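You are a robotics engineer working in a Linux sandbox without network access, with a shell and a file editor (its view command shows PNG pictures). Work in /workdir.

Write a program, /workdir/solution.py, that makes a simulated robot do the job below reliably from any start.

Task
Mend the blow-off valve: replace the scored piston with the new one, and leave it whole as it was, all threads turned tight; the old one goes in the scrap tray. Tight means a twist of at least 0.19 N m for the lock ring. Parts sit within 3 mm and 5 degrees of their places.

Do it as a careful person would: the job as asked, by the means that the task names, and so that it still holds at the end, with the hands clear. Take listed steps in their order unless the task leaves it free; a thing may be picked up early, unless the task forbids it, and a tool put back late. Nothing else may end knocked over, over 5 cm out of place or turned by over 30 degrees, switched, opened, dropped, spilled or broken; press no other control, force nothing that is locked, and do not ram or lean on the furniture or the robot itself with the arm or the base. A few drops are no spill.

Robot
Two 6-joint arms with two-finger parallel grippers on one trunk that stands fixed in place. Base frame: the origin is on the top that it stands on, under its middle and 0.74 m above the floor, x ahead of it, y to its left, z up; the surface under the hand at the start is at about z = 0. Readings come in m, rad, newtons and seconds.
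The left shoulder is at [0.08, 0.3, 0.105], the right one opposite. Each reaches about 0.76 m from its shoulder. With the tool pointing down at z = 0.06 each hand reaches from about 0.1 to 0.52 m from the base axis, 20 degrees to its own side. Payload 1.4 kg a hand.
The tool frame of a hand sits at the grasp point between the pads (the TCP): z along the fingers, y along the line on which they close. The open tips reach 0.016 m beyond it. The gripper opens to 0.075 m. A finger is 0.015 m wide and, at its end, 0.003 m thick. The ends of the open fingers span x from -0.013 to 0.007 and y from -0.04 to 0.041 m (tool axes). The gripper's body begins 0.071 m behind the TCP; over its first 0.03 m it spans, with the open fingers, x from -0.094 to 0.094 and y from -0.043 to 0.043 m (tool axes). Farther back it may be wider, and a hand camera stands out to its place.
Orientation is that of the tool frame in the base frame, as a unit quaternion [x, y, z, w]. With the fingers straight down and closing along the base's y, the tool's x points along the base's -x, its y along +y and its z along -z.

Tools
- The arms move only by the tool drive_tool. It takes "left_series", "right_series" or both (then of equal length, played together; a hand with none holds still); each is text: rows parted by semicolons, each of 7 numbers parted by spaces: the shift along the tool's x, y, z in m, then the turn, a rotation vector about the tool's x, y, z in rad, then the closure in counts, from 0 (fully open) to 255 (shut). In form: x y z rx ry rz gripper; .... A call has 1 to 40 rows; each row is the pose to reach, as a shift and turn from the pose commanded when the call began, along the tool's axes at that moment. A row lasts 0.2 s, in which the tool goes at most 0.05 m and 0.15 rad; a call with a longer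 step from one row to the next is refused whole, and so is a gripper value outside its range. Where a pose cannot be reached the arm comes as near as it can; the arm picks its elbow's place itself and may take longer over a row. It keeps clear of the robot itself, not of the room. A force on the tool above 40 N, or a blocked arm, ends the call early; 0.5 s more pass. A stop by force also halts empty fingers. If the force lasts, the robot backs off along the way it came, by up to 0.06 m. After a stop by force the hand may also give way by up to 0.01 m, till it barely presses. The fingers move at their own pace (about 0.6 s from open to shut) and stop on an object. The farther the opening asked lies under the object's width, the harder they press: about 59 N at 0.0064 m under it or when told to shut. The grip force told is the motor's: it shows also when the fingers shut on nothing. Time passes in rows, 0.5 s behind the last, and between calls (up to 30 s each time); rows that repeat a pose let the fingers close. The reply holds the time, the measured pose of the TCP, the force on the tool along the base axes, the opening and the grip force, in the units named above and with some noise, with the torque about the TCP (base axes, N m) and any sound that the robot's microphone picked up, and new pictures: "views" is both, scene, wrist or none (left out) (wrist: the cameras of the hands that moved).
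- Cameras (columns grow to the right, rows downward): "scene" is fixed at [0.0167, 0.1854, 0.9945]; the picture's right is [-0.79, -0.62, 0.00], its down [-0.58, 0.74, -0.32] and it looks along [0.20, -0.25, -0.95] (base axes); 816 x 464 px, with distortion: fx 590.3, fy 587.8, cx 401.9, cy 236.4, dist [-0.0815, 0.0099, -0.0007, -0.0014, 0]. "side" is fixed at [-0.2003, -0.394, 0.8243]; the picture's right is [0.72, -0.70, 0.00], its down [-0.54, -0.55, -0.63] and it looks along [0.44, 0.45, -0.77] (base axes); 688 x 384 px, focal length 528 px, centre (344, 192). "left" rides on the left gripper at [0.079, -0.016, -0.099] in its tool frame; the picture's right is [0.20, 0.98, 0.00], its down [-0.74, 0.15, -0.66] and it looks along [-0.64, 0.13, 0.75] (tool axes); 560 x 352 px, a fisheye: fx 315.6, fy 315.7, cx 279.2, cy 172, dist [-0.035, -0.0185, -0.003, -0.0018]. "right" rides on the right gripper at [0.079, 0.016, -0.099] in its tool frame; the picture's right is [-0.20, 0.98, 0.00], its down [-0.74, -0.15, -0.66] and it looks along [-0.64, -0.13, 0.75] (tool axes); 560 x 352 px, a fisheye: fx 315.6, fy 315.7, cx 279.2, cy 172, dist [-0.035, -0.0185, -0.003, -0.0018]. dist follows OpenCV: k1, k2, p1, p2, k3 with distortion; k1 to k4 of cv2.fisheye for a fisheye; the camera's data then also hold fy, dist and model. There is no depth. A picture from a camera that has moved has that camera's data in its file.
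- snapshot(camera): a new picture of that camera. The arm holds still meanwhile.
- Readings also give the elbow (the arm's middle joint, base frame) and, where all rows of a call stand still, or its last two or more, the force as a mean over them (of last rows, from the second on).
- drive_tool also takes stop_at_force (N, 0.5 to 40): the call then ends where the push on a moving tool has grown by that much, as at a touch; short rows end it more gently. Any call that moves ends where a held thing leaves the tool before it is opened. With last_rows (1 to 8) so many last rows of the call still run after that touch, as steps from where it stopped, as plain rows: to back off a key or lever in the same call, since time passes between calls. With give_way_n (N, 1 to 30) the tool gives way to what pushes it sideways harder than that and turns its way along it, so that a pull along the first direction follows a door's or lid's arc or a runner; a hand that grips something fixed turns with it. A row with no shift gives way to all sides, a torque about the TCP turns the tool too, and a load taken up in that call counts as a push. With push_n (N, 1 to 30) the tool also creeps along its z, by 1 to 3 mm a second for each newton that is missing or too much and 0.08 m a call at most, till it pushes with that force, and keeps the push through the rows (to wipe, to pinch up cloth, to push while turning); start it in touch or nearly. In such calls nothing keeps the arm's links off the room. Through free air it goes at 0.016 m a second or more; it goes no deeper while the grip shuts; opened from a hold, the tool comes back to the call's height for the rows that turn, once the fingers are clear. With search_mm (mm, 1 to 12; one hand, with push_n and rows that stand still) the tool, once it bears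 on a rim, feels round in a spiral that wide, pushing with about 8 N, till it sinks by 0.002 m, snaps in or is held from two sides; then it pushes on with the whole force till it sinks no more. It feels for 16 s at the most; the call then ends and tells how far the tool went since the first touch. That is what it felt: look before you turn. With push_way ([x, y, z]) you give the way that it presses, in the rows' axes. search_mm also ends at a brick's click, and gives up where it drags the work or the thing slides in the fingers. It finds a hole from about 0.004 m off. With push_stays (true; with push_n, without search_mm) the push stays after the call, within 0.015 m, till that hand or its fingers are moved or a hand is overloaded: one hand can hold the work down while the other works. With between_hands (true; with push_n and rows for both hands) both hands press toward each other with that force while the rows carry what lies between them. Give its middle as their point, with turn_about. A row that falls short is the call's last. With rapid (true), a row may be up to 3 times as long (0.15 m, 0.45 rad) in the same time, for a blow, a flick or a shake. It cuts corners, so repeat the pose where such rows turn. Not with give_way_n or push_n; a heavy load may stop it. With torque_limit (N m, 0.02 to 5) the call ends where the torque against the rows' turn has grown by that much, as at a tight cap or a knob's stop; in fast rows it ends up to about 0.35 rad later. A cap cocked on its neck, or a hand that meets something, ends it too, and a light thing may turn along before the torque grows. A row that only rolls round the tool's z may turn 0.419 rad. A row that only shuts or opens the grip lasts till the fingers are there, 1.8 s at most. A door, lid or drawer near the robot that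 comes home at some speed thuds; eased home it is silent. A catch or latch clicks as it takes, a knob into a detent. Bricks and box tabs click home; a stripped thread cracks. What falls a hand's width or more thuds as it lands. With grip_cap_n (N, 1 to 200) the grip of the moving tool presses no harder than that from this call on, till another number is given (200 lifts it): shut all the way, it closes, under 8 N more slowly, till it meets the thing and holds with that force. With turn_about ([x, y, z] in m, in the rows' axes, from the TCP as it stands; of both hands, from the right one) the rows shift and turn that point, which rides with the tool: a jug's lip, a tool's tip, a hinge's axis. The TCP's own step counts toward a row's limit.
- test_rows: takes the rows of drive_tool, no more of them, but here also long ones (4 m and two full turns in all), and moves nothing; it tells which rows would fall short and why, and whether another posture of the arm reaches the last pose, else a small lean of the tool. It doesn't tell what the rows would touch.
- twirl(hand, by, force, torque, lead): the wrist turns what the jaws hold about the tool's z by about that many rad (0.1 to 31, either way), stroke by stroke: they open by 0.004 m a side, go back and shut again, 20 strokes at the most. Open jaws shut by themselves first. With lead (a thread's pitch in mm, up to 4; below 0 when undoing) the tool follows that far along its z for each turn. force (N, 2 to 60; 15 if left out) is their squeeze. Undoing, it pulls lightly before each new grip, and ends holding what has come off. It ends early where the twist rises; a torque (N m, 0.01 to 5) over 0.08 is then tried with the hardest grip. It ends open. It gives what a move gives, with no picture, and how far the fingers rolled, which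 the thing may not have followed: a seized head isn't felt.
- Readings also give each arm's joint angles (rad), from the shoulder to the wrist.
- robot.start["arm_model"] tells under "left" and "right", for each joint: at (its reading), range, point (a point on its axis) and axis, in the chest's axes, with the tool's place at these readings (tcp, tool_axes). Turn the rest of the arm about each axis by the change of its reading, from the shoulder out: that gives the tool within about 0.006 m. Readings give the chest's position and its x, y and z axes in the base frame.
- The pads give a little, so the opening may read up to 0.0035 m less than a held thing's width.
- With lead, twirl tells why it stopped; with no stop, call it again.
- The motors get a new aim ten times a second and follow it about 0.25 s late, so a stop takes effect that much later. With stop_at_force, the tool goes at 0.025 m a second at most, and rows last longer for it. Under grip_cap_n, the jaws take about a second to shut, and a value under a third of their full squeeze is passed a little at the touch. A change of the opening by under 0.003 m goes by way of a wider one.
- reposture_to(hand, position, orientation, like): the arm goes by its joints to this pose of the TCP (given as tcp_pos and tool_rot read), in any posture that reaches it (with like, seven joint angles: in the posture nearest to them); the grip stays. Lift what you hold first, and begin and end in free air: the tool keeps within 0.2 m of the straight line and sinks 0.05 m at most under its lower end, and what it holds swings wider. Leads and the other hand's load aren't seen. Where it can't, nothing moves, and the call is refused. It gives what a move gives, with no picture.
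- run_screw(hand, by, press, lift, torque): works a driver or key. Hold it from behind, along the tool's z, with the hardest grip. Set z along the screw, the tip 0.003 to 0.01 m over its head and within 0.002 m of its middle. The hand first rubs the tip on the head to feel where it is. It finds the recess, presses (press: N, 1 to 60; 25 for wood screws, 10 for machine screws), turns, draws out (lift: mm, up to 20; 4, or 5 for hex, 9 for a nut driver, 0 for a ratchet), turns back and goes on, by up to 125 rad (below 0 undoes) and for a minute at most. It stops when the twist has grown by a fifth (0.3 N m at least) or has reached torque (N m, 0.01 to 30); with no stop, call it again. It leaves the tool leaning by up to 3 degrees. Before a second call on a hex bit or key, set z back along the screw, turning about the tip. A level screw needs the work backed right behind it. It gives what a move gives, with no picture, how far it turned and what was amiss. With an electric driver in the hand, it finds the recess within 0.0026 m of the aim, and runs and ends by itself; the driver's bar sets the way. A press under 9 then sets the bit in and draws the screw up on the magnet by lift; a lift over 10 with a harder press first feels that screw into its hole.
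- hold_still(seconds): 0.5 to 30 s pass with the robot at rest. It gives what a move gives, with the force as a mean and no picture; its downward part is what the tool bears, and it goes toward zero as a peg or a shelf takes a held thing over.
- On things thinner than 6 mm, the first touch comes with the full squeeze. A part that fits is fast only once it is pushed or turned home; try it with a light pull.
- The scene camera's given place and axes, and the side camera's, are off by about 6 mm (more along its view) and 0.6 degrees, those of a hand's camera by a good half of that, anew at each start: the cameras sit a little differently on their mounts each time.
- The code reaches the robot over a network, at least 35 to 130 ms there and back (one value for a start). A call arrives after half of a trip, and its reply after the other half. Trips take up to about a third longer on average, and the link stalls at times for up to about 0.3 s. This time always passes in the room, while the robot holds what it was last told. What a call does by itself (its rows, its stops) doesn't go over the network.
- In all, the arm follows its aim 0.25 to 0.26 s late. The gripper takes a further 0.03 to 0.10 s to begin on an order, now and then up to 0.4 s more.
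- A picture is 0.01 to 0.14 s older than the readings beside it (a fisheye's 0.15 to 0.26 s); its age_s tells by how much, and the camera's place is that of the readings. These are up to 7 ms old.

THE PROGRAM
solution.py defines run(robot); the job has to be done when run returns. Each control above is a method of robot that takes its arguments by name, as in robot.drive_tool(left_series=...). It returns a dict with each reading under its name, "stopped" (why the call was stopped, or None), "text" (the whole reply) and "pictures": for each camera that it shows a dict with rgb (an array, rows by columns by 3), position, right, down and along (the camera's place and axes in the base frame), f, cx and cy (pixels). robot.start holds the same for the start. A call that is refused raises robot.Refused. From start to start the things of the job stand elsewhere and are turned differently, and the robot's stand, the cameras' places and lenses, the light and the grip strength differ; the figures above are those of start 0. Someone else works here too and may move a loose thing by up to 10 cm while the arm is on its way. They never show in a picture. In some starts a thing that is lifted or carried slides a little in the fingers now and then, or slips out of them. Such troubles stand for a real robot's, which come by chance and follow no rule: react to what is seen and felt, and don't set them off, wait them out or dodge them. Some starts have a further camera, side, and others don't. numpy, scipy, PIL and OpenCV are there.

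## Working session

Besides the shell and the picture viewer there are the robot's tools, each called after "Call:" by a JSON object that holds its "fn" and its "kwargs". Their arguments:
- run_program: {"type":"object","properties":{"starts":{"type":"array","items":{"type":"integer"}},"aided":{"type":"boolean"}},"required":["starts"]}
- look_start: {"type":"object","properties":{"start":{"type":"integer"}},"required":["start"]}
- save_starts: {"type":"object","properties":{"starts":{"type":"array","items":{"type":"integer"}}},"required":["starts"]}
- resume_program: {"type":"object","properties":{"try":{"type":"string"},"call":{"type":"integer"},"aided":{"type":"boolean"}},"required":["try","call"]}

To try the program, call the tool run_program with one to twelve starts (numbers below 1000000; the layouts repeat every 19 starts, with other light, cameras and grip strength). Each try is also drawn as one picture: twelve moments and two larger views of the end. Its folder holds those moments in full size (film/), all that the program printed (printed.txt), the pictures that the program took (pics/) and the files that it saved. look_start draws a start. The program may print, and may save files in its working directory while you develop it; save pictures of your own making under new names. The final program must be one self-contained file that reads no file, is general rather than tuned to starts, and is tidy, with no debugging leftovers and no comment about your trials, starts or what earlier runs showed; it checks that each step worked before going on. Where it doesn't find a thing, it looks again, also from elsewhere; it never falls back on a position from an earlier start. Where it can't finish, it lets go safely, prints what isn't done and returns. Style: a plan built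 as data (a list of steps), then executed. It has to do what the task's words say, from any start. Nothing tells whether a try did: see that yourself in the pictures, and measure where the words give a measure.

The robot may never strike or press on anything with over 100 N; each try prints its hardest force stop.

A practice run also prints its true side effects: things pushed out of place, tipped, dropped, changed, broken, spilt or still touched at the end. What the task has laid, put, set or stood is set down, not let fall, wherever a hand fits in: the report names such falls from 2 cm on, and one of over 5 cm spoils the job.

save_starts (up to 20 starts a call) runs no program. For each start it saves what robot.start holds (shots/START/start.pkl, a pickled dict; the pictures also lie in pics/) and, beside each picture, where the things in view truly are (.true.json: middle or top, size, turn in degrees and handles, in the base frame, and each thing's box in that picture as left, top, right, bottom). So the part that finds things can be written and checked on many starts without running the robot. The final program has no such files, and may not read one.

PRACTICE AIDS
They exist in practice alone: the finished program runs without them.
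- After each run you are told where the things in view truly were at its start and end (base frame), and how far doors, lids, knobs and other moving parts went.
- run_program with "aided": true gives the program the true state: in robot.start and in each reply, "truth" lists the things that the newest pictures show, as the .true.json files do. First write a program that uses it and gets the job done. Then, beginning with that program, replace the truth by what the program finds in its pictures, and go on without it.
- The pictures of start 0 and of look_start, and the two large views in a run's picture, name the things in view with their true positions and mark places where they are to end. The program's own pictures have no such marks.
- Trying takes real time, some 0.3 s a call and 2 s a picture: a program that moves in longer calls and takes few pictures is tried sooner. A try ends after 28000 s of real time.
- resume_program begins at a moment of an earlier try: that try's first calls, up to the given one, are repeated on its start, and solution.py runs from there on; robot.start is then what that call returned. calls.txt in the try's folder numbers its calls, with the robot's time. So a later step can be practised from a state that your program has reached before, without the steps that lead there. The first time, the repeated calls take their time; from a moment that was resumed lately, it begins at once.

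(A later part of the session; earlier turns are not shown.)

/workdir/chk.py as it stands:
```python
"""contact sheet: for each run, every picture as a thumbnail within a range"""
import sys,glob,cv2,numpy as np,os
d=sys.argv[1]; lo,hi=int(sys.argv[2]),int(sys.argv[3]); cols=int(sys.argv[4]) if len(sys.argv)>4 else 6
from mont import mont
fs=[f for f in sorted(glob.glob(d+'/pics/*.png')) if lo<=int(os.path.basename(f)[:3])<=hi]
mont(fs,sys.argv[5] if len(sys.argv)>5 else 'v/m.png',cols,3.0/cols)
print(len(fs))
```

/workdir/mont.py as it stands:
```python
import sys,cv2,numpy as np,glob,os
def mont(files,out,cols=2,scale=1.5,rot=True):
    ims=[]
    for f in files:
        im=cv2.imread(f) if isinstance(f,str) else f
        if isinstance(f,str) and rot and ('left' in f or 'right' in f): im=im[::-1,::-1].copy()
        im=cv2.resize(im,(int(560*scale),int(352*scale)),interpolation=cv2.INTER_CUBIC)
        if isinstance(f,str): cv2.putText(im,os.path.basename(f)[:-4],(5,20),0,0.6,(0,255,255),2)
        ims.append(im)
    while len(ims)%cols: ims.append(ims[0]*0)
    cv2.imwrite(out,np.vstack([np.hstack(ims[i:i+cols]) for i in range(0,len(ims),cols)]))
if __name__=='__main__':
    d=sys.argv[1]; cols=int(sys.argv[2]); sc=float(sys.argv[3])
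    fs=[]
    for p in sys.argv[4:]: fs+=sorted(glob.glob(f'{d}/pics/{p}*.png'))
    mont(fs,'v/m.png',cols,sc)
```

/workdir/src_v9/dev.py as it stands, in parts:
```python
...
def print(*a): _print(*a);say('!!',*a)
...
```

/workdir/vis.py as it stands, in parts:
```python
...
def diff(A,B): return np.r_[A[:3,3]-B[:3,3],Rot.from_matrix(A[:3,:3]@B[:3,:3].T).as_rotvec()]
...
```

```bash
cd /workdir && cat > strokes.py <<'E'
import glob,os,sys,numpy as np
for run in sys.argv[1:]:
  for d in sorted(glob.glob(f'runs/{run}_start*')):
    n=np.array([int(os.path.basename(f)[:3]) for f in sorted(glob.glob(d+'/pics/*.png'))]); g=np.diff(n)[-14:]
    print(d[-4:],'strokes',(g>=12).sum(),'last',g[-1],end=' | ')
E
python3 strokes.py 034 035; echo; cmp solution.py final_v3.py && echo same; grep -n -i "truth\|debug\|trial\|open(\|pickle\|TODO\|imwrite\|start [0-9]\|earlier\|practice" solution.py; grep -n "print(" solution.py; head -30 solution.py; awk '{ if (length($0)>m) m=length($0) } END {print m}' solution.py
```

```text
3001 strokes 7 last 17 | 3002 strokes 7 last 15 | 3003 strokes 7 last 15 | 3004 strokes 7 last 16 | 3005 strokes 7 last 16 | 3006 strokes 7 last 17 | 3007 strokes 7 last 16 | 3008 strokes 7 last 16 | 3009 strokes 7 last 15 | 3010 strokes 7 last 15 | 3011 strokes 7 last 17 | 3012 strokes 7 last 14 | 3013 strokes 7 last 16 | 3014 strokes 7 last 16 | 3015 strokes 7 last 15 | 3016 strokes 7 last 15 | 3017 strokes 7 last 15 | 3018 strokes 7 last 15 | 3019 strokes 7 last 14 | 3020 strokes 7 last 15 | 3021 strokes 7 last 13 | 3022 strokes 7 last 16 | 3023 strokes 7 last 16 | 3024 strokes 7 last 19 | 
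same
1579:        print(f"The lock ring is home, at a twist of {twist:.2f} N m as read.")
1631:            print(f"{action} ({part.name}): {mishap}")
1641:            print(f"Giving up: {trouble}. Not done:", ", ".join(f"{action} ({part.name})" for action, part in PLAN[index:]))
1646:                    print(f"While letting go: {trouble}")
1648:    print("The valve is whole again with the new piston; the scored one is in the scrap tray.")
"""Mends the blow-off valve: takes it apart, scraps the scored piston, builds it up round the new one
and turns the lock ring tight. PLAN, at the end of the file, lists the steps.

Things are found by fitting the edges of their shapes to the pictures. The valve stands fast, so every
picture of it from a hand's camera also tells where that hand truly is.
"""
import copy
from collections import namedtuple
from functools import cached_property
from itertools import islice

import cv2
import numpy as np
from scipy.spatial.transform import Rotation

MM = 0.001
DEG = np.pi / 180
UP = np.array([0.0, 0.0, 1.0])
UPRIGHT = np.diag([-1.0, 1.0, -1.0])
inv = np.linalg.inv
norm = np.linalg.norm


class Trouble(Exception):
    """A step did not work and cannot be made to."""


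class Mishap(Trouble):
    """A step did not work, but may after a fresh look."""

143
```

Call:
{"fn": "run_program", "kwargs": {"starts": [3025,3026,3027,3028,3029,3030,3031,3032,3033,3034,3035,3036]}}

```text
start 3025: the program ran to its end; ended at 711 s after 435 calls; force stops 0; side effects: none; picture: runs/036_start3025/film.png
truly, at the start (base frame, m): new piston middle [0.23, 0.165, 0.027], turned -103.0 degrees; valve dome middle [0.265, 0.03, 0.088], turned -90.0 degrees; lock ring middle [0.265, 0.03, 0.062], turned -90.0 degrees; scrap top [0.25, -0.16, 0.004], turned -90.0 degrees; scrap tray middle [0.25, -0.16, 0.015], turned -90.0 degrees; leaflet middle [0.492, 0.149, 0.133], turned -76.0 degrees; aerosol can middle [0.68, -0.53, 0.098], turned -76.0 degrees
truly, at the end (base frame, m): new piston middle [0.265, 0.03, 0.057], turned -118.0 degrees; valve dome middle [0.265, 0.031, 0.088], turned -89.0 degrees; lock ring middle [0.265, 0.03, 0.062], turned -130.0 degrees; scored piston middle [0.252, -0.157, 0.031], turned -146.0 degrees; scrap top [0.25, -0.16, 0.004], turned -90.0 degrees; scrap tray middle [0.25, -0.16, 0.015], turned -90.0 degrees
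The lock ring is home, at a twist of 0.70 N m as read.
The valve is whole again with the new piston; the scored one is in the scrap tray.

start 3026: the program ran to its end; ended at 707 s after 409 calls; force stops 0; side effects: none; picture: runs/036_start3026/film.png
truly, at the start (base frame, m): new piston middle [0.143, 0.118, 0.027], turned -168.0 degrees; valve dome middle [0.265, 0.13, 0.088], turned -90.0 degrees; lock ring middle [0.265, 0.13, 0.062], turned -90.0 degrees; scrap top [0.25, -0.06, 0.004], turned -90.0 degrees; leaflet middle [0.531, 0.139, 0.133], turned -88.0 degrees; scrap tray middle [0.25, -0.06, 0.015], turned -90.0 degrees; aerosol can middle [0.68, -0.43, 0.098], turned -76.0 degrees
truly, at the end (base frame, m): new piston middle [0.265, 0.13, 0.057], turned -142.0 degrees; valve dome middle [0.265, 0.131, 0.088], turned -90.0 degrees; lock ring middle [0.265, 0.13, 0.062], turned -129.0 degrees; scored piston middle [0.255, -0.059, 0.031], turned -113.0 degrees; scrap top [0.25, -0.06, 0.004], turned -90.0 degrees
The lock ring is home, at a twist of 0.61 N m as read.
The valve is whole again with the new piston; the scored one is in the scrap tray.

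start 3027: the program ran to its end; ended at 737 s after 437 calls; force stops 0; side effects: none; picture: runs/036_start3027/film.png
truly, at the start (base frame, m): new piston middle [0.149, 0.136, 0.027], turned -44.0 degrees; valve dome middle [0.215, 0.03, 0.088], turned -90.0 degrees; lock ring middle [0.215, 0.03, 0.062], turned -90.0 degrees; scrap top [0.2, -0.16, 0.004], turned -90.0 degrees; scrap tray middle [0.2, -0.16, 0.015], turned -90.0 degrees; leaflet middle [0.494, 0.047, 0.133], turned -91.0 degrees; aerosol can middle [0.63, -0.53, 0.098], turned -76.0 degrees; sealed tub middle [0.63, 0.58, 0.025], turned -104.0 degrees
truly, at the end (base frame, m): new piston middle [0.215, 0.03, 0.057], turned -44.0 degrees; valve dome middle [0.215, 0.03, 0.088], turned -90.0 degrees; lock ring middle [0.215, 0.03, 0.062], turned -135.0 degrees; scored piston middle [0.203, -0.161, 0.031], turned 152.0 degrees; scrap top [0.2, -0.16, 0.004], turned -90.0 degrees; scrap tray middle [0.2, -0.16, 0.015], turned -90.0 degrees
screw_on (lock ring): the lock ring does not sit in its place
The lock ring is home, at a twist of 0.80 N m as read.
The valve is whole again with the new piston; the scored one is in the scrap tray.

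start 3028: the program ran to its end; ended at 676 s after 425 calls; force stops 0; side effects: none; picture: runs/036_start3028/film.png
truly, at the start (base frame, m): new piston middle [0.408, 0.214, 0.027], turned -144.0 degrees; valve dome middle [0.315, 0.13, 0.088], turned -90.0 degrees; lock ring middle [0.315, 0.13, 0.062], turned -90.0 degrees; scrap top [0.3, -0.06, 0.004], turned -90.0 degrees; leaflet middle [0.585, 0.181, 0.133], turned -94.0 degrees; scrap tray middle [0.3, -0.06, 0.015], turned -90.0 degrees; aerosol can middle [0.73, -0.43, 0.098], turned -76.0 degrees
truly, at the end (base frame, m): new piston middle [0.315, 0.13, 0.057], turned -164.0 degrees; valve dome middle [0.315, 0.131, 0.088], turned -90.0 degrees; lock ring middle [0.315, 0.13, 0.062], turned -133.0 degrees; scored piston middle [0.303, -0.059, 0.031], turned 179.0 degrees; scrap top [0.3, -0.06, 0.004], turned -90.0 degrees
The lock ring is home, at a twist of 0.82 N m as read.
The valve is whole again with the new piston; the scored one is in the scrap tray.

start 3029: the program ran to its end; ended at 707 s after 444 calls; force stops 0; side effects: none; picture: runs/036_start3029/film.png
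truly, at the start (base frame, m): new piston middle [0.363, 0.029, 0.027], turned -30.0 degrees; valve dome middle [0.265, 0.08, 0.088], turned -90.0 degrees; lock ring middle [0.265, 0.08, 0.062], turned -90.0 degrees; scrap top [0.25, -0.11, 0.004], turned -90.0 degrees; leaflet middle [0.532, 0.154, 0.133], turned -83.0 degrees; scrap tray middle [0.25, -0.11, 0.015], turned -90.0 degrees; aerosol can middle [0.68, -0.48, 0.098], turned -76.0 degrees; sealed tub middle [0.68, 0.63, 0.025], turned -104.0 degrees
truly, at the end (base frame, m): new piston middle [0.265, 0.08, 0.057], turned -35.0 degrees; valve dome middle [0.265, 0.081, 0.088], turned -90.0 degrees; lock ring middle [0.265, 0.08, 0.062], turned -141.0 degrees; scored piston middle [0.25, -0.107, 0.031], turned -57.0 degrees; scrap top [0.25, -0.11, 0.004], turned -90.0 degrees
The lock ring is home, at a twist of 0.66 N m as read.
The valve is whole again with the new piston; the scored one is in the scrap tray.

start 3030: the program ran to its end; ended at 766 s after 442 calls; force stops 0; side effects: none; picture: runs/036_start3030/film.png
truly, at the start (base frame, m): new piston middle [0.328, 0.117, 0.027], turned -143.0 degrees; valve dome middle [0.315, -0.07, 0.088], turned -90.0 degrees; lock ring middle [0.315, -0.07, 0.062], turned -90.0 degrees; scrap top [0.3, -0.26, 0.004], turned -90.0 degrees; scrap tray middle [0.3, -0.26, 0.015], turned -90.0 degrees; leaflet middle [0.541, -0.071, 0.133], turned -86.0 degrees; sealed tub middle [0.73, 0.48, 0.025], turned -104.0 degrees
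truly, at the end (base frame, m): new piston middle [0.315, -0.07, 0.057], turned 93.0 degrees; piston spring middle [0.315, -0.07, 0.072], turned -92.0 degrees; valve dome middle [0.315, -0.071, 0.088], turned -90.0 degrees; lock ring middle [0.315, -0.07, 0.062], turned -146.0 degrees; scored piston middle [0.301, -0.258, 0.031], turned -122.0 degrees; scrap top [0.3, -0.26, 0.004], turned -90.0 degrees; scrap tray middle [0.3, -0.26, 0.015], turned -90.0 degrees
put_on (dome): the dome is not where it should be
The lock ring is home, at a twist of 0.71 N m as read.
The valve is whole again with the new piston; the scored one is in the scrap tray.

start 3031: the program ran to its end; ended at 784 s after 495 calls; force stops 0; side effects: none; picture: runs/036_start3031/film.png
truly, at the start (base frame, m): new piston middle [0.14, 0.243, 0.027], turned 153.0 degrees; valve dome middle [0.315, 0.08, 0.088], turned -90.0 degrees; lock ring middle [0.315, 0.08, 0.062], turned -90.0 degrees; scrap top [0.3, -0.11, 0.004], turned -90.0 degrees; scrap tray middle [0.3, -0.11, 0.015], turned -90.0 degrees; leaflet middle [0.544, 0.092, 0.133], turned -95.0 degrees; aerosol can middle [0.73, -0.48, 0.098], turned -76.0 degrees
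truly, at the end (base frame, m): new piston middle [0.315, 0.08, 0.057], turned 169.0 degrees; valve dome middle [0.315, 0.081, 0.088], turned -89.0 degrees; lock ring middle [0.315, 0.08, 0.062], turned -137.0 degrees; scored piston middle [0.301, -0.108, 0.031], turned -6.0 degrees; scrap top [0.3, -0.11, 0.004], turned -90.0 degrees
The lock ring is home, at a twist of 0.87 N m as read.
The valve is whole again with the new piston; the scored one is in the scrap tray.

start 3032: the program ran to its end; ended at 662 s after 407 calls; force stops 0; side effects: none; picture: runs/036_start3032/film.png
truly, at the start (base frame, m): new piston middle [0.12, 0.151, 0.027], turned -87.0 degrees; valve dome middle [0.315, 0.08, 0.088], turned -90.0 degrees; lock ring middle [0.315, 0.08, 0.062], turned -90.0 degrees; scrap top [0.3, -0.11, 0.004], turned -90.0 degrees; leaflet middle [0.556, 0.156, 0.133], turned -94.0 degrees; scrap tray middle [0.3, -0.11, 0.015], turned -90.0 degrees; aerosol can middle [0.73, -0.48, 0.098], turned -76.0 degrees
truly, at the end (base frame, m): new piston middle [0.315, 0.08, 0.057], turned -76.0 degrees; valve dome middle [0.314, 0.08, 0.088], turned -93.0 degrees; lock ring middle [0.315, 0.08, 0.062], turned -143.0 degrees; scored piston middle [0.302, -0.107, 0.031], turned 149.0 degrees; scrap top [0.3, -0.11, 0.004], turned -90.0 degrees
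The lock ring is home, at a twist of 0.88 N m as read.
The valve is whole again with the new piston; the scored one is in the scrap tray.

start 3033: the program ran to its end; ended at 733 s after 427 calls; force stops 0; side effects: none; picture: runs/036_start3033/film.png
truly, at the start (base frame, m): new piston middle [0.401, 0.213, 0.027], turned 136.0 degrees; valve dome middle [0.315, 0.03, 0.088], turned -90.0 degrees; lock ring middle [0.315, 0.03, 0.062], turned -90.0 degrees; scrap top [0.3, -0.16, 0.004], turned -90.0 degrees; scrap tray middle [0.3, -0.16, 0.015], turned -90.0 degrees; leaflet middle [0.573, 0.096, 0.133], turned -85.0 degrees; aerosol can middle [0.73, -0.53, 0.098], turned -76.0 degrees; sealed tub middle [0.73, 0.58, 0.025], turned -104.0 degrees
truly, at the end (base frame, m): new piston middle [0.315, 0.03, 0.057], turned 103.0 degrees; valve dome middle [0.315, 0.031, 0.088], turned -90.0 degrees; lock ring middle [0.315, 0.03, 0.062], turned -137.0 degrees; scored piston middle [0.3, -0.157, 0.031], turned -43.0 degrees; scrap top [0.3, -0.16, 0.004], turned -90.0 degrees; scrap tray middle [0.3, -0.16, 0.015], turned -90.0 degrees
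The lock ring is home, at a twist of 0.66 N m as read.
The valve is whole again with the new piston; the scored one is in the scrap tray.

start 3034: the program ran to its end; ended at 697 s after 414 calls; force stops 0; side effects: none; picture: runs/036_start3034/film.png
truly, at the start (base frame, m): new piston middle [0.102, -0.018, 0.027], turned -1.0 degrees; valve dome middle [0.215, 0.08, 0.088], turned -90.0 degrees; lock ring middle [0.215, 0.08, 0.062], turned -90.0 degrees; scrap top [0.2, -0.11, 0.004], turned -90.0 degrees; leaflet middle [0.469, 0.131, 0.133], turned -76.0 degrees; scrap tray middle [0.2, -0.11, 0.015], turned -90.0 degrees; aerosol can middle [0.63, -0.48, 0.098], turned -76.0 degrees
truly, at the end (base frame, m): new piston middle [0.215, 0.08, 0.057], turned 9.0 degrees; valve dome middle [0.215, 0.081, 0.088], turned -90.0 degrees; lock ring middle [0.215, 0.08, 0.062], turned -133.0 degrees; scored piston middle [0.201, -0.106, 0.031], turned -55.0 degrees; scrap top [0.2, -0.11, 0.004], turned -90.0 degrees
The lock ring is home, at a twist of 0.63 N m as read.
The valve is whole again with the new piston; the scored one is in the scrap tray.

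start 3035: the program ran to its end; ended at 590 s after 261 calls; force stops 0; side effects: none; picture: runs/036_start3035/film.png
truly, at the start (base frame, m): new piston middle [0.182, 0.112, 0.027], turned -13.0 degrees; valve dome middle [0.265, -0.02, 0.088], turned -90.0 degrees; lock ring middle [0.265, -0.02, 0.062], turned -90.0 degrees; scrap top [0.25, -0.21, 0.004], turned -90.0 degrees; leaflet middle [0.498, -0.154, 0.133], turned -80.0 degrees; scrap tray middle [0.25, -0.21, 0.015], turned -90.0 degrees; aerosol can middle [0.68, -0.58, 0.098], turned -76.0 degrees
truly, at the end (base frame, m): new piston middle [0.182, 0.112, 0.027], turned -13.0 degrees; piston spring middle [0.351, -0.145, 0.016], turned -65.0 degrees; spring seat middle [0.263, -0.351, 0.008], turned 115.0 degrees; valve dome middle [0.141, 0.016, 0.031], turned -102.0 degrees; lock ring middle [0.113, -0.102, 0.01], turned -128.0 degrees; scored piston middle [0.275, -0.021, 0.075], turned -87.0 degrees; scrap top [0.25, -0.21, 0.004], turned -90.0 degrees; scrap tray middle [0.25, -0.21, 0.015], turned -90.0 degrees
scrap (scored piston): stopped in row 7 (right hand): the held thing left the tool; the commanded pose is now the measured one
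scrap (scored piston): the scored piston is not where it should be
scrap (scored piston): the scored piston is not where it should be
scrap (scored piston): the scored piston is not where it should be
scrap (scored piston): the scored piston is not where it should be
scrap (scored piston): the scored piston is not where it should be
scrap (scored piston): the left hand fell short
scrap (scored piston): the left hand fell short
Giving up: 8 attempts failed. Not done: scrap (scored piston), put_on (new piston), put_on (spring), put_on (spring seat), put_on (dome), screw_on (lock ring), withdraw (lock ring)

start 3036: the program ran to its end; ended at 667 s after 423 calls; force stops 0; side effects: none; picture: runs/036_start3036/film.png
truly, at the start (base frame, m): new piston middle [0.158, 0.195, 0.027], turned 27.0 degrees; valve dome middle [0.215, 0.08, 0.088], turned -90.0 degrees; lock ring middle [0.215, 0.08, 0.062], turned -90.0 degrees; scrap top [0.2, -0.11, 0.004], turned -90.0 degrees; leaflet middle [0.477, 0.054, 0.133], turned -106.0 degrees; scrap tray middle [0.2, -0.11, 0.015], turned -90.0 degrees; aerosol can middle [0.63, -0.48, 0.098], turned -76.0 degrees; sealed tub middle [0.63, 0.63, 0.025], turned -104.0 degrees
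truly, at the end (base frame, m): new piston middle [0.215, 0.08, 0.057], turned -15.0 degrees; valve dome middle [0.215, 0.08, 0.088], turned -89.0 degrees; lock ring middle [0.215, 0.08, 0.062], turned -132.0 degrees; scored piston middle [0.204, -0.108, 0.031], turned -89.0 degrees; scrap top [0.2, -0.11, 0.004], turned -90.0 degrees; scrap tray middle [0.2, -0.11, 0.015], turned -90.0 degrees
The lock ring is home, at a twist of 0.73 N m as read.
The valve is whole again with the new piston; the scored one is in the scrap tray.
```

```bash
cd /workdir && ls runs/036_start3035/pics | grep png | tail -60 | tr '\n' ' ' | sed 's/.png//g'; echo; python3 chk.py runs/036_start3035 168 330 5 v/m1.png
```

```text
140_right 142_right 145_right 152_right 156_right 158_right 160_right 162_right 164_right 167_right 174_right 178_right 180_right 182_right 184_right 186_right 191_scene 192_side 193_scene 197_left 198_left 201_left 203_left 205_left 208_left 214_right 218_scene 219_side 220_scene 224_left 228_scene 229_side 230_scene 234_left 240_right 243_scene 244_side 245_scene 249_left 253_scene 254_side 256_scene 258_scene 263_left 265_scene 266_side 268_scene 269_left 271_scene 272_left 274_scene 276_scene 281_scene 282_side 284_scene 285_left 287_scene 288_left 290_scene 292_scene 
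50
```

View /workdir/v/m1.png

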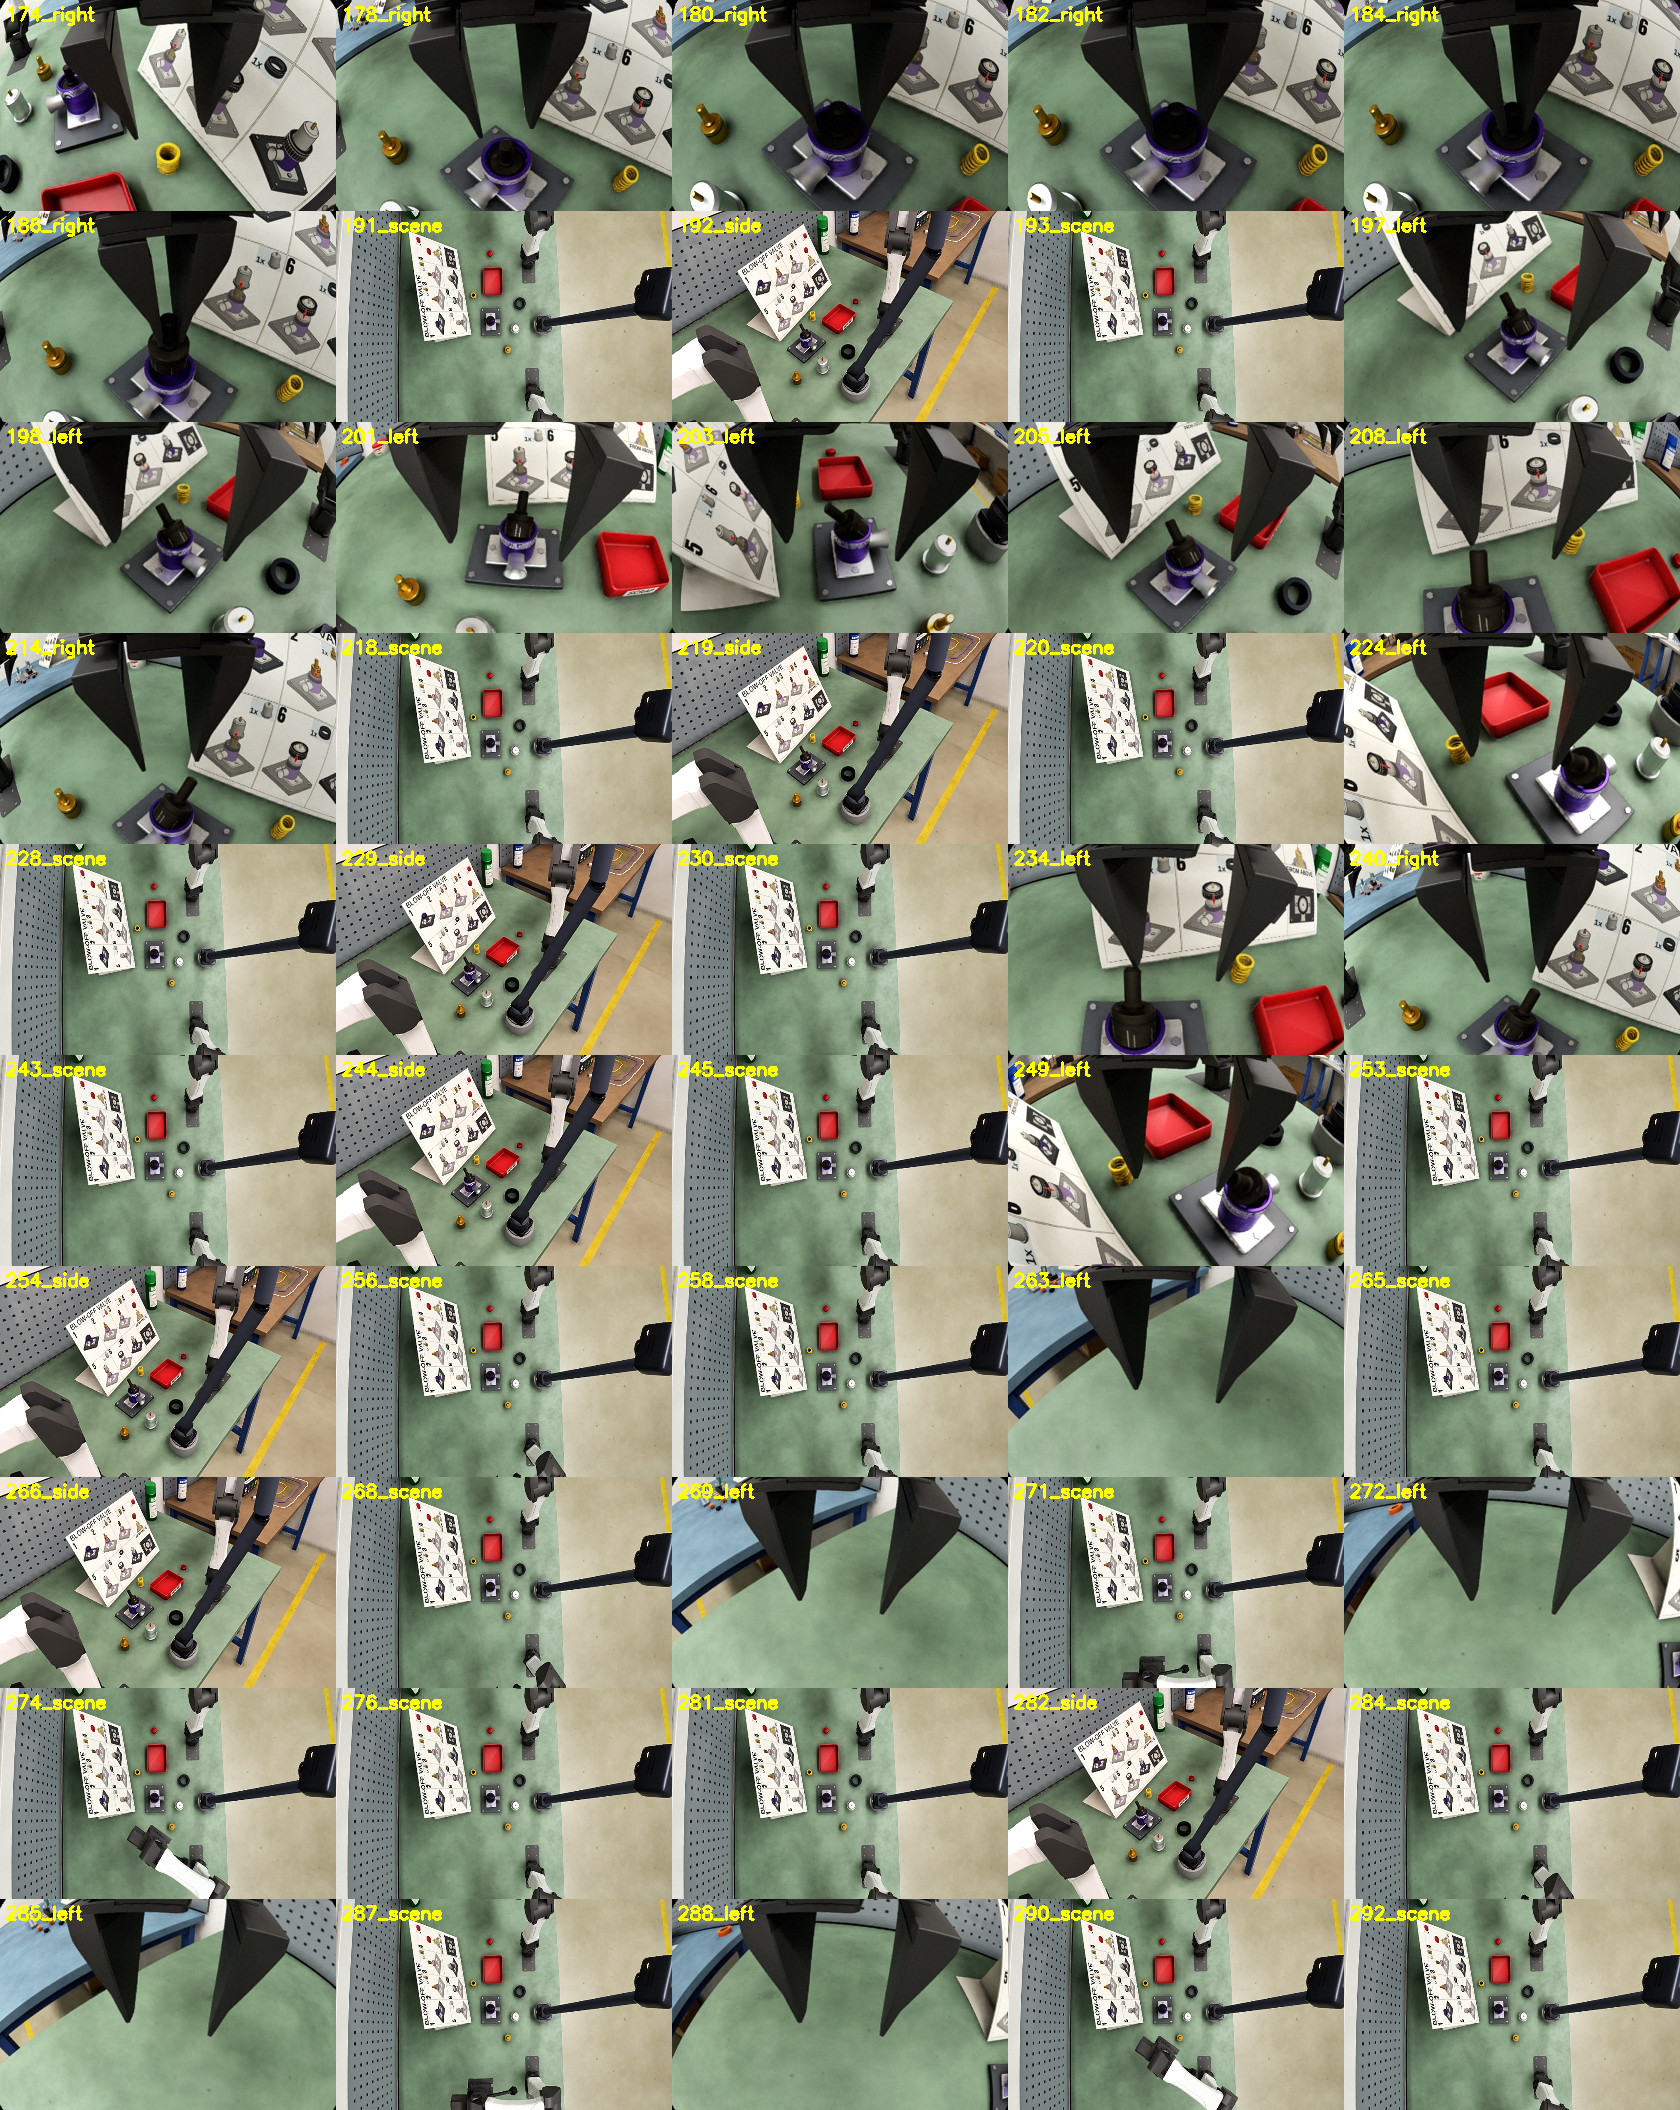

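```bash
cd /workdir && cat src/c_parts.py src/c_spot.py
```

```text
# ---------------------------------------------------------------- the valve and its parts (mm)

PLATE = [Slab(49.6, 64.6, 1, 9.6, 36, (9.6, 1))]
BODY = [*PLATE, Slab(24.3, 40.4, 9.6, 15.7, 18, (15.7,)), Horn(),
        *(Turned([(3.75, 9.6, 0), (3.75, 11.9, 8)], at=(41 * a, 56 * b), flank=0) for a in (1, -1) for b in (1, -1)),
        Turned([(22.3, 15.7, 30), (22.3, 49.4, 0)]),
        Turned([(22.5, 49.4, 30), (22.8, 61.5, 40)], bore=19.2, marks=[(19.2, 61.5, 40)])]
WHOLE = BODY + [Turned([(28.5, 52.5, 40), (28.5, 71.2, 40)]),
                Turned([(18.5, 71, 0), (18.5, 104.6, 36), (15, 108, 30), (3, 108, 0), (3, 119, 0)])]
TRAY = [Slab(65, 50, 29.9, 30, 30, (30,))]
TRAY_FLOOR = 0.004
PITCH = 0.0015


class Part:
    """A loose part, its origin in the middle of its underside. It is gripped `grip` above that,
    where it is `width` wide. On the valve it sits at height `home`, and on its way there it is
    lined up at each of the heights `gates`, the first of which is clear of the valve. Unscrewed,
    it rests `rest` above its home. After a fall it may rest at one of the `tilts` (degrees), and is
    then gripped `waist` along its axis, where it is `girth` wide. In a picture, at least the share
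    `fill` of it has its tint."""

    def __init__(self, name, tint, shape, width, grip, home, gates, waist, tilts=(90,), girth=None, rest=0.0, fill=0.6):
        self.name, self.tint, self.shape, self.fill = name, tint, shape, fill
        self.width, self.grip, self.home, self.gates = width * MM, grip * MM, home * MM, np.array(gates) * MM
        self.waist, self.tilts, self.girth = waist * MM, np.array([0, *tilts]) * DEG, (girth or width) * MM
        self.rest = rest * MM
        self.outline = np.vstack([solid.outline[:, :2] for solid in shape])
        self.radius, self.height = self.outline.max(0)

    def depth(self, tilt):
        """How far it reaches below its origin."""
        return max(0, (self.outline @ [abs(np.sin(tilt)), -np.cos(tilt)]).max())

    def resting(self, point, yaw=0.0, tilt=0.0):
        """Its pose with its waist over a point of the table and its top tipped toward yaw."""
        return pose(point + self.depth(tilt) * UP - self.waist * np.sin(tilt) * heading(yaw), turn(yaw * UP) @ turn([0, tilt, 0]))

    def foot(self, T):
        """The point of the table under its waist."""
        return np.r_[carry(T, self.waist * UP)[:2], T[2, 3] - self.depth(tilt_of(T))]

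    def settled(self, T):
        """The resting pose that is nearest to T."""
        return self.resting(self.foot(T), top_way(T), self.tilts[abs(self.tilts - tilt_of(T)).argmin()])

    def top(self, T):
        return T[2, 3] + self.depth(np.pi - tilt_of(T))

    def span(self, T):
        return self.girth if quarters(T) else self.width


PISTON = [Turned([(15.8, 0.5, 40), (15.8, 24.8, 0), (15.3, 25.9, 40), (7, 26, 0), (7, 28.5, 0), (5.8, 28.6, 0),
                  (5.8, 52.5, 0), (4.4, 54.3, 16)], flank=10)]
RING = Part("lock ring", "dark",
            [Turned([(28.7, 0.5, 48), (28.7, 18.8, 48)], bore=23, marks=[(23, 0.5, 36)]),
             Turned([(28.7, 15, 0), (28.7, 18.8, 0)], bore=19.2, marks=[(19.2, 18.8, 36)])],
            57, 19, 52, (124, 97), 9.5, (90, 180), rest=5, fill=0.5)
DOME = Part("dome", "grey",
            [Turned([(18.5, 0, 0), (18.5, 6, 0), (22.7, 6, 0), (22.7, 9.2, 40), (18.4, 9.2, 30), (18.5, 48.7, 36),
                     (15, 52, 30), (3, 52, 0), (3, 63, 0)])],
            36.5, 33, 56, (105, 66), 31, (96,), fill=0.2)
SEAT = Part("spring seat", "red", [Turned([(6.7, 0, 48), (8, 3, 0), (13.7, 3.1, 40), (13.7, 14.5, 40)])],
            27.3, 19.5, 85, (92,), 8.8, (90, 180))
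SPRING = Part("spring", "yellow", [Turned([(12.2, 1, 40), (12.2, 32, 40)], bore=8.7, marks=[(8.7, 32, 30)], flank=12)],
              24.4, 28, 56, (89, 63), 16, fill=0.45)
OLD_PISTON = Part("scored piston", "dark", PISTON, 11.3, 51, 30, (67, 60), 15, girth=31.6)
NEW_PISTON = Part("new piston", "yellow", PISTON, 11.3, 51, 30, (67, 60), 15, girth=31.6)


# ---------------------------------------------------------------- finding things by colour and outline

MAT = np.array([0.37, 0.50, 0.39], np.float32)


def tints(view):
    """Masks by colour, once the light has been evened out on the green mat."""
    image = cv2.GaussianBlur(view.rgb.astype(np.float32) / 255, (0, 0), 0.9)
    hue, sat, value = cv2.split(cv2.cvtColor(image, cv2.COLOR_RGB2HSV))
    green = (abs(hue - 125) < 50) & (sat > 0.13) & (sat < 0.6) & (value > 0.2)
    if green.mean() > 0.02:
        hue, sat, value = cv2.split(cv2.cvtColor(image * MAT / np.median(image[green], 0), cv2.COLOR_RGB2HSV))
    masks = {"mat": (abs(hue - 128) < 35) & (sat > 0.15) & (sat < 0.5) & (value > 0.2),
             "red": (abs(hue - 180) > 162) & (sat > 0.5) & (value > 0.13),
             "yellow": (abs(hue - 47) < 24) & (sat > 0.5) & (value > 0.13),
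             "grey": (sat < 0.15) & (value > 0.3),
             "white": (sat < 0.25) & (value > 0.68)}
    masks["dark"] = (value < 0.27) & ~masks["mat"] & ~masks["red"] & ~(masks["yellow"] & (value > 0.2))
    masks["metal"] = ~(masks["mat"] | masks["red"] | masks["yellow"])
    return {name: mask & ~view.hidden for name, mask in masks.items()}


def disc(radius):
    return cv2.getStructuringElement(cv2.MORPH_ELLIPSE, (2 * int(radius) + 1,) * 2)


def patches(view, mask, level, close, thin, shrink=0.0):
    """The mask as seen from above on a level, with gaps closed, thin things dropped and the rest
    shrunk: the outline of each patch (m), largest first."""
    cell, corner = 0.002, np.array([-0.1, -0.65])
    x, y = np.meshgrid(np.arange(450) * cell + corner[0], np.arange(650) * cell + corner[1])
    uv = view.project(np.dstack([x, y, 0 * x + level])).astype(np.float32)
    plan = cv2.remap(mask.astype(np.uint8), uv[..., 0], uv[..., 1], cv2.INTER_NEAREST)
    plan = cv2.morphologyEx(plan, cv2.MORPH_CLOSE, disc(close / cell))
    plan = cv2.morphologyEx(plan, cv2.MORPH_OPEN, np.ones((int(thin / cell) + 1,) * 2, np.uint8))
    plan = cv2.erode(plan, disc(shrink / cell))
    outlines = sorted(cv2.findContours(plan, cv2.RETR_EXTERNAL, cv2.CHAIN_APPROX_NONE)[0], key=cv2.contourArea)
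    return [(outline[:, 0] * cell + corner).astype(np.float32) for outline in outlines[::-1]]


def oblong(outline):
    """The rectangle round an outline: its pose, with x along the long side, and its two sides."""
    (x, y), sides, angle = cv2.minAreaRect(outline)
    return pose([x, y, 0], turn((angle + 90 * (sides[1] > sides[0])) * DEG * UP)), max(sides), min(sides)


def squared_up(view, bases):
    """A picture from above, placed so that it shows the inner ends of the arms' foot plates where they are."""
    end = np.array([[36, 40, 2], [36, 100, 2], [-36, 100, 2], [-36, 40, 2]]) * MM
    outlines = [base + end * [1, -np.sign(base[1]), 1] for base in bases]
    P, D = joined(line(a, b, 14, 0.1) for points in outlines for a, b in zip(points, points[1:]))
    P, D, eye = P[view.shows(P)], D[view.shows(P)], pose(view.eye)
    if len(P) < 30:
        return view
    start = search_edges(view, P, D, 34, turns=np.linspace(-0.03, 0.03, 7), zooms=np.linspace(0.98, 1.02, 5))
    T, support, _ = fit_edges(view, lambda T: (carry(T, P - view.eye), D @ T[:3, :3].T), start @ eye, eye,
                              [0.008] * 3 + [0.012] * 3, blurs=(2.5, 1.5, 1, 0.7))
    return view.placed(eye @ inv(T) @ view.T) if support > 0.65 else view


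def fit_valve(view, shape, guess, reach, others=()):
    return fit_shape(view, shape, guess, [0.03, 0.03, 1e-4, 1e-4, 1e-4, 0.1], others, reach=reach, blurs=(1.5, 1, 0.7, 0.6))


def find_valve(view):
    cores = map(oblong, patches(view, tints(view)["metal"], 0.01, 0.006, 0, shrink=0.038))
    spots = [T[:3, 3] for T, length, _ in cores if length < 0.13 and T[0, 3] > 0.1 and norm(T[:3, 3]) < 0.6]
    best = None, 0.6
    for yaw in sorted(np.arange(-13, 13) * np.pi / 26, key=abs):
        best = max([best, *(fit_valve(view, WHOLE, pose(spot, turn(yaw * UP)), 16) for spot in spots)], key=lambda fit: fit[1])
        if best[1] > 0.7:
            break
    return best[0]


def find_nearby(view, shape, expected, others, distances):
    """The valve's pose in a hand's picture, and its support. It is sought close to where it is
    expected, then more widely, and then all round that at some distances."""
    best = fit_shape(view, BODY, expected, [0.003] * 3 + [0.01] * 3, others, reach=10)[:2]
    for shift in [0 * UP] + [distance * heading(a) for distance in distances for a in np.arange(8) * np.pi / 4]:
        if best[1] > 0.72:
            break
        T, support, _ = fit_shape(view, shape, shifted(expected, shift), [0.02] * 3 + [0.1] * 3, others,
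                                  reach=70, turns=(-0.07, 0, 0.07), zooms=(0.92, 1, 1.08))
        seen, due = (len(visible_edges(view, shape, at, others)[0]) for at in (T, expected))
        if support > best[1] + 0.05 and seen > due / 2:
            best = T, support
    return best


def find_tray(view):
    for outline in patches(view, tints(view)["red"], 0.028, 0.02, 0.05):
        T, length, breadth = oblong(outline)
        if 0.115 < length < 0.165 and 0.085 < breadth < 0.135:
            return fit_shape(view, TRAY, T, [0.01, 0.01, 1e-4, 1e-4, 1e-4, 0.05], blurs=(2.5, 1.5, 1))[0]
    return None


def find_leaflet(view):
    """The ends of the leaflet's lower edge."""
    for outline in patches(view, tints(view)["white"], 0, 0.008, 0.006):
        if cv2.contourArea(outline) > 0.015 and 0.22 < outline[:, 0].min() < 0.6:
            corners = cv2.approxPolyDP(cv2.convexHull(outline), 0.01, True)[:, 0]
            sides = [(a, b) for a, b in zip(corners, np.roll(corners, -1, 0)) if abs(a[1] - b[1]) > 0.2 and a[0] + b[0] < 1.3]
            if sides:
                return sorted(min(sides, key=lambda side: side[0][0] + side[1][0]), key=lambda end: end[1])
    return None


def silhouette(view, part, T):
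    mask = np.zeros(view.hidden.shape, np.uint8)
    a = np.arange(16) * np.pi / 8
    circles = [view.project(carry(T, np.c_[r * np.cos(a), r * np.sin(a), 0 * a + z])) for r, z in part.outline]
    for pair in zip(circles, circles[1:]):
        cv2.fillConvexPoly(mask, cv2.convexHull(np.round(16 * np.vstack(pair)).astype(np.int32)), 1, shift=4)
    return mask


def coloured(view, mask, part, T):
    """The share of the part's outline that has its colour, and the share of a seam round it."""
    inside = silhouette(view, part, T)
    seam = cv2.dilate(inside, disc(5)) > cv2.dilate(inside, disc(2))
    inside, seam = (inside > 0) & ~view.hidden, seam & ~view.hidden
    return mask[inside].sum() / max(inside.sum(), 30), mask[seam].sum() / max(seam.sum(), 30)


ON_TABLE = np.array([0.01, 0.01, 0.002, 0.015, 0.015, 0.2])


def fit_resting(view, part, guess, others):
    """A part's pose, the share of its edges that are borne out, and a merit that also counts how many they are."""
    size = min(view.focal[0] * part.radius / norm(guess[:3, 3] - view.eye), 150)
    T, support, _ = max((fit_shape(view, part.shape, guess, ON_TABLE, others, reach=reach,
                                   turns=np.linspace(-0.2, 0.2, 5) if quarters(guess) == 1 else (0,),
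                                   blurs=(2.5, 1.5, 0.9, 0.7) if view.fisheye else (1.8, 1.2, 0.7))
                         for reach in (0, int(0.7 * size) + 2)), key=lambda fit: fit[1])
    return T, support, (support - 0.45) * len(visible_edges(view, part.shape, T, others)[0])


def guesses(view, part, pixel):
    """The ways in which a part may rest on the table with its middle at a pixel."""
    for tilt in part.tilts:
        for yaw in np.arange(12 if np.sin(tilt) > 0.5 else 1) * np.pi / 6:
            T = part.resting(np.zeros(3), yaw, tilt)
            middle = carry(T, part.height * (0.8 if part is DOME and not tilt else 0.45) * UP)
            yield shifted(T, view.on_level(pixel, middle[2]) - middle)


def find_part(view, part, allowed, others=(), best=None, record=8):
    """The pose of a part that rests on the table, whichever way up, at a point that is `allowed`.
    The pose `best` stands unless the merit `record` is beaten."""
    mask = tints(view)[part.tint]
    spots = cv2.morphologyEx(mask.astype(np.uint8), cv2.MORPH_OPEN, np.ones((3, 3), np.uint8))
    _, _, stats, middles = cv2.connectedComponentsWithStats(cv2.morphologyEx(spots, cv2.MORPH_CLOSE, disc(3 * view.fisheye)))
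    for area, middle in zip(stats[1:, 4], middles[1:]):
        for T in guesses(view, part, middle) if view.rays(middle)[2] < -0.3 else ():
            if allowed(part.foot(T)) and 0.12 < area / (silhouette(view, part, T).sum() + 1) < 1.8:
                T, support, merit = fit_resting(view, part, T, others)
                share, seam = coloured(view, mask, part, T)
                if merit > record and support > (0.6 if quarters(T) and not view.fisheye else 0.5) and share > part.fill and seam < 0.5:
                    best, record = T, merit
    return best


def find_again(view, part, guess, others, doubt=0.0):
    """The pose of a part that should rest about as guessed, or None. In a shadow its colour makes up for
    missing edges. If no more than the share `doubt` of them bear the guess out, a better fit is sought."""
    T, support, merit = fit_resting(view, part, part.settled(guess), others)
    if support < np.interp(coloured(view, tints(view)[part.tint], part, T)[0], (0.45, 0.55, 0.85, 0.95), (0.62, 0.48, 0.48, 0.35)):
        T, merit = None, 0
    if T is None or support <= doubt:
        T = find_part(view, part, lambda p: norm((p - part.foot(guess))[:2]) < 0.035, others, T, max(merit + 5, 8))
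    return T


def find_hold(view, part, expected, others):
    """Where a part sits in the fingers, in the hand's frame. It may have slid down or swung."""
    T, support, _ = fit_shape(view, part.shape, expected, [0.0012, 0.001, 0.003, 0.01, 0.03, 1e-3], others)
    if support < 0.68:
        gripped = expected @ pose(norm(expected[:3, 3]) * UP)
        fits = [fit_shape(view, part.shape, gripped @ pose(-z * UP, turn([0, swing, 0])), [0.003, 0.001, 0.004, 0.01, 0.1, 1e-3], others)
                for z in np.arange(part.grip - 0.004, part.height + 0.018, 0.004) for swing in (0, 0.2, -0.2)]
        slid, better, _ = max(fits, key=lambda fit: fit[1])
        if better > support + 0.1:
            return slid, better
    return T, support
```

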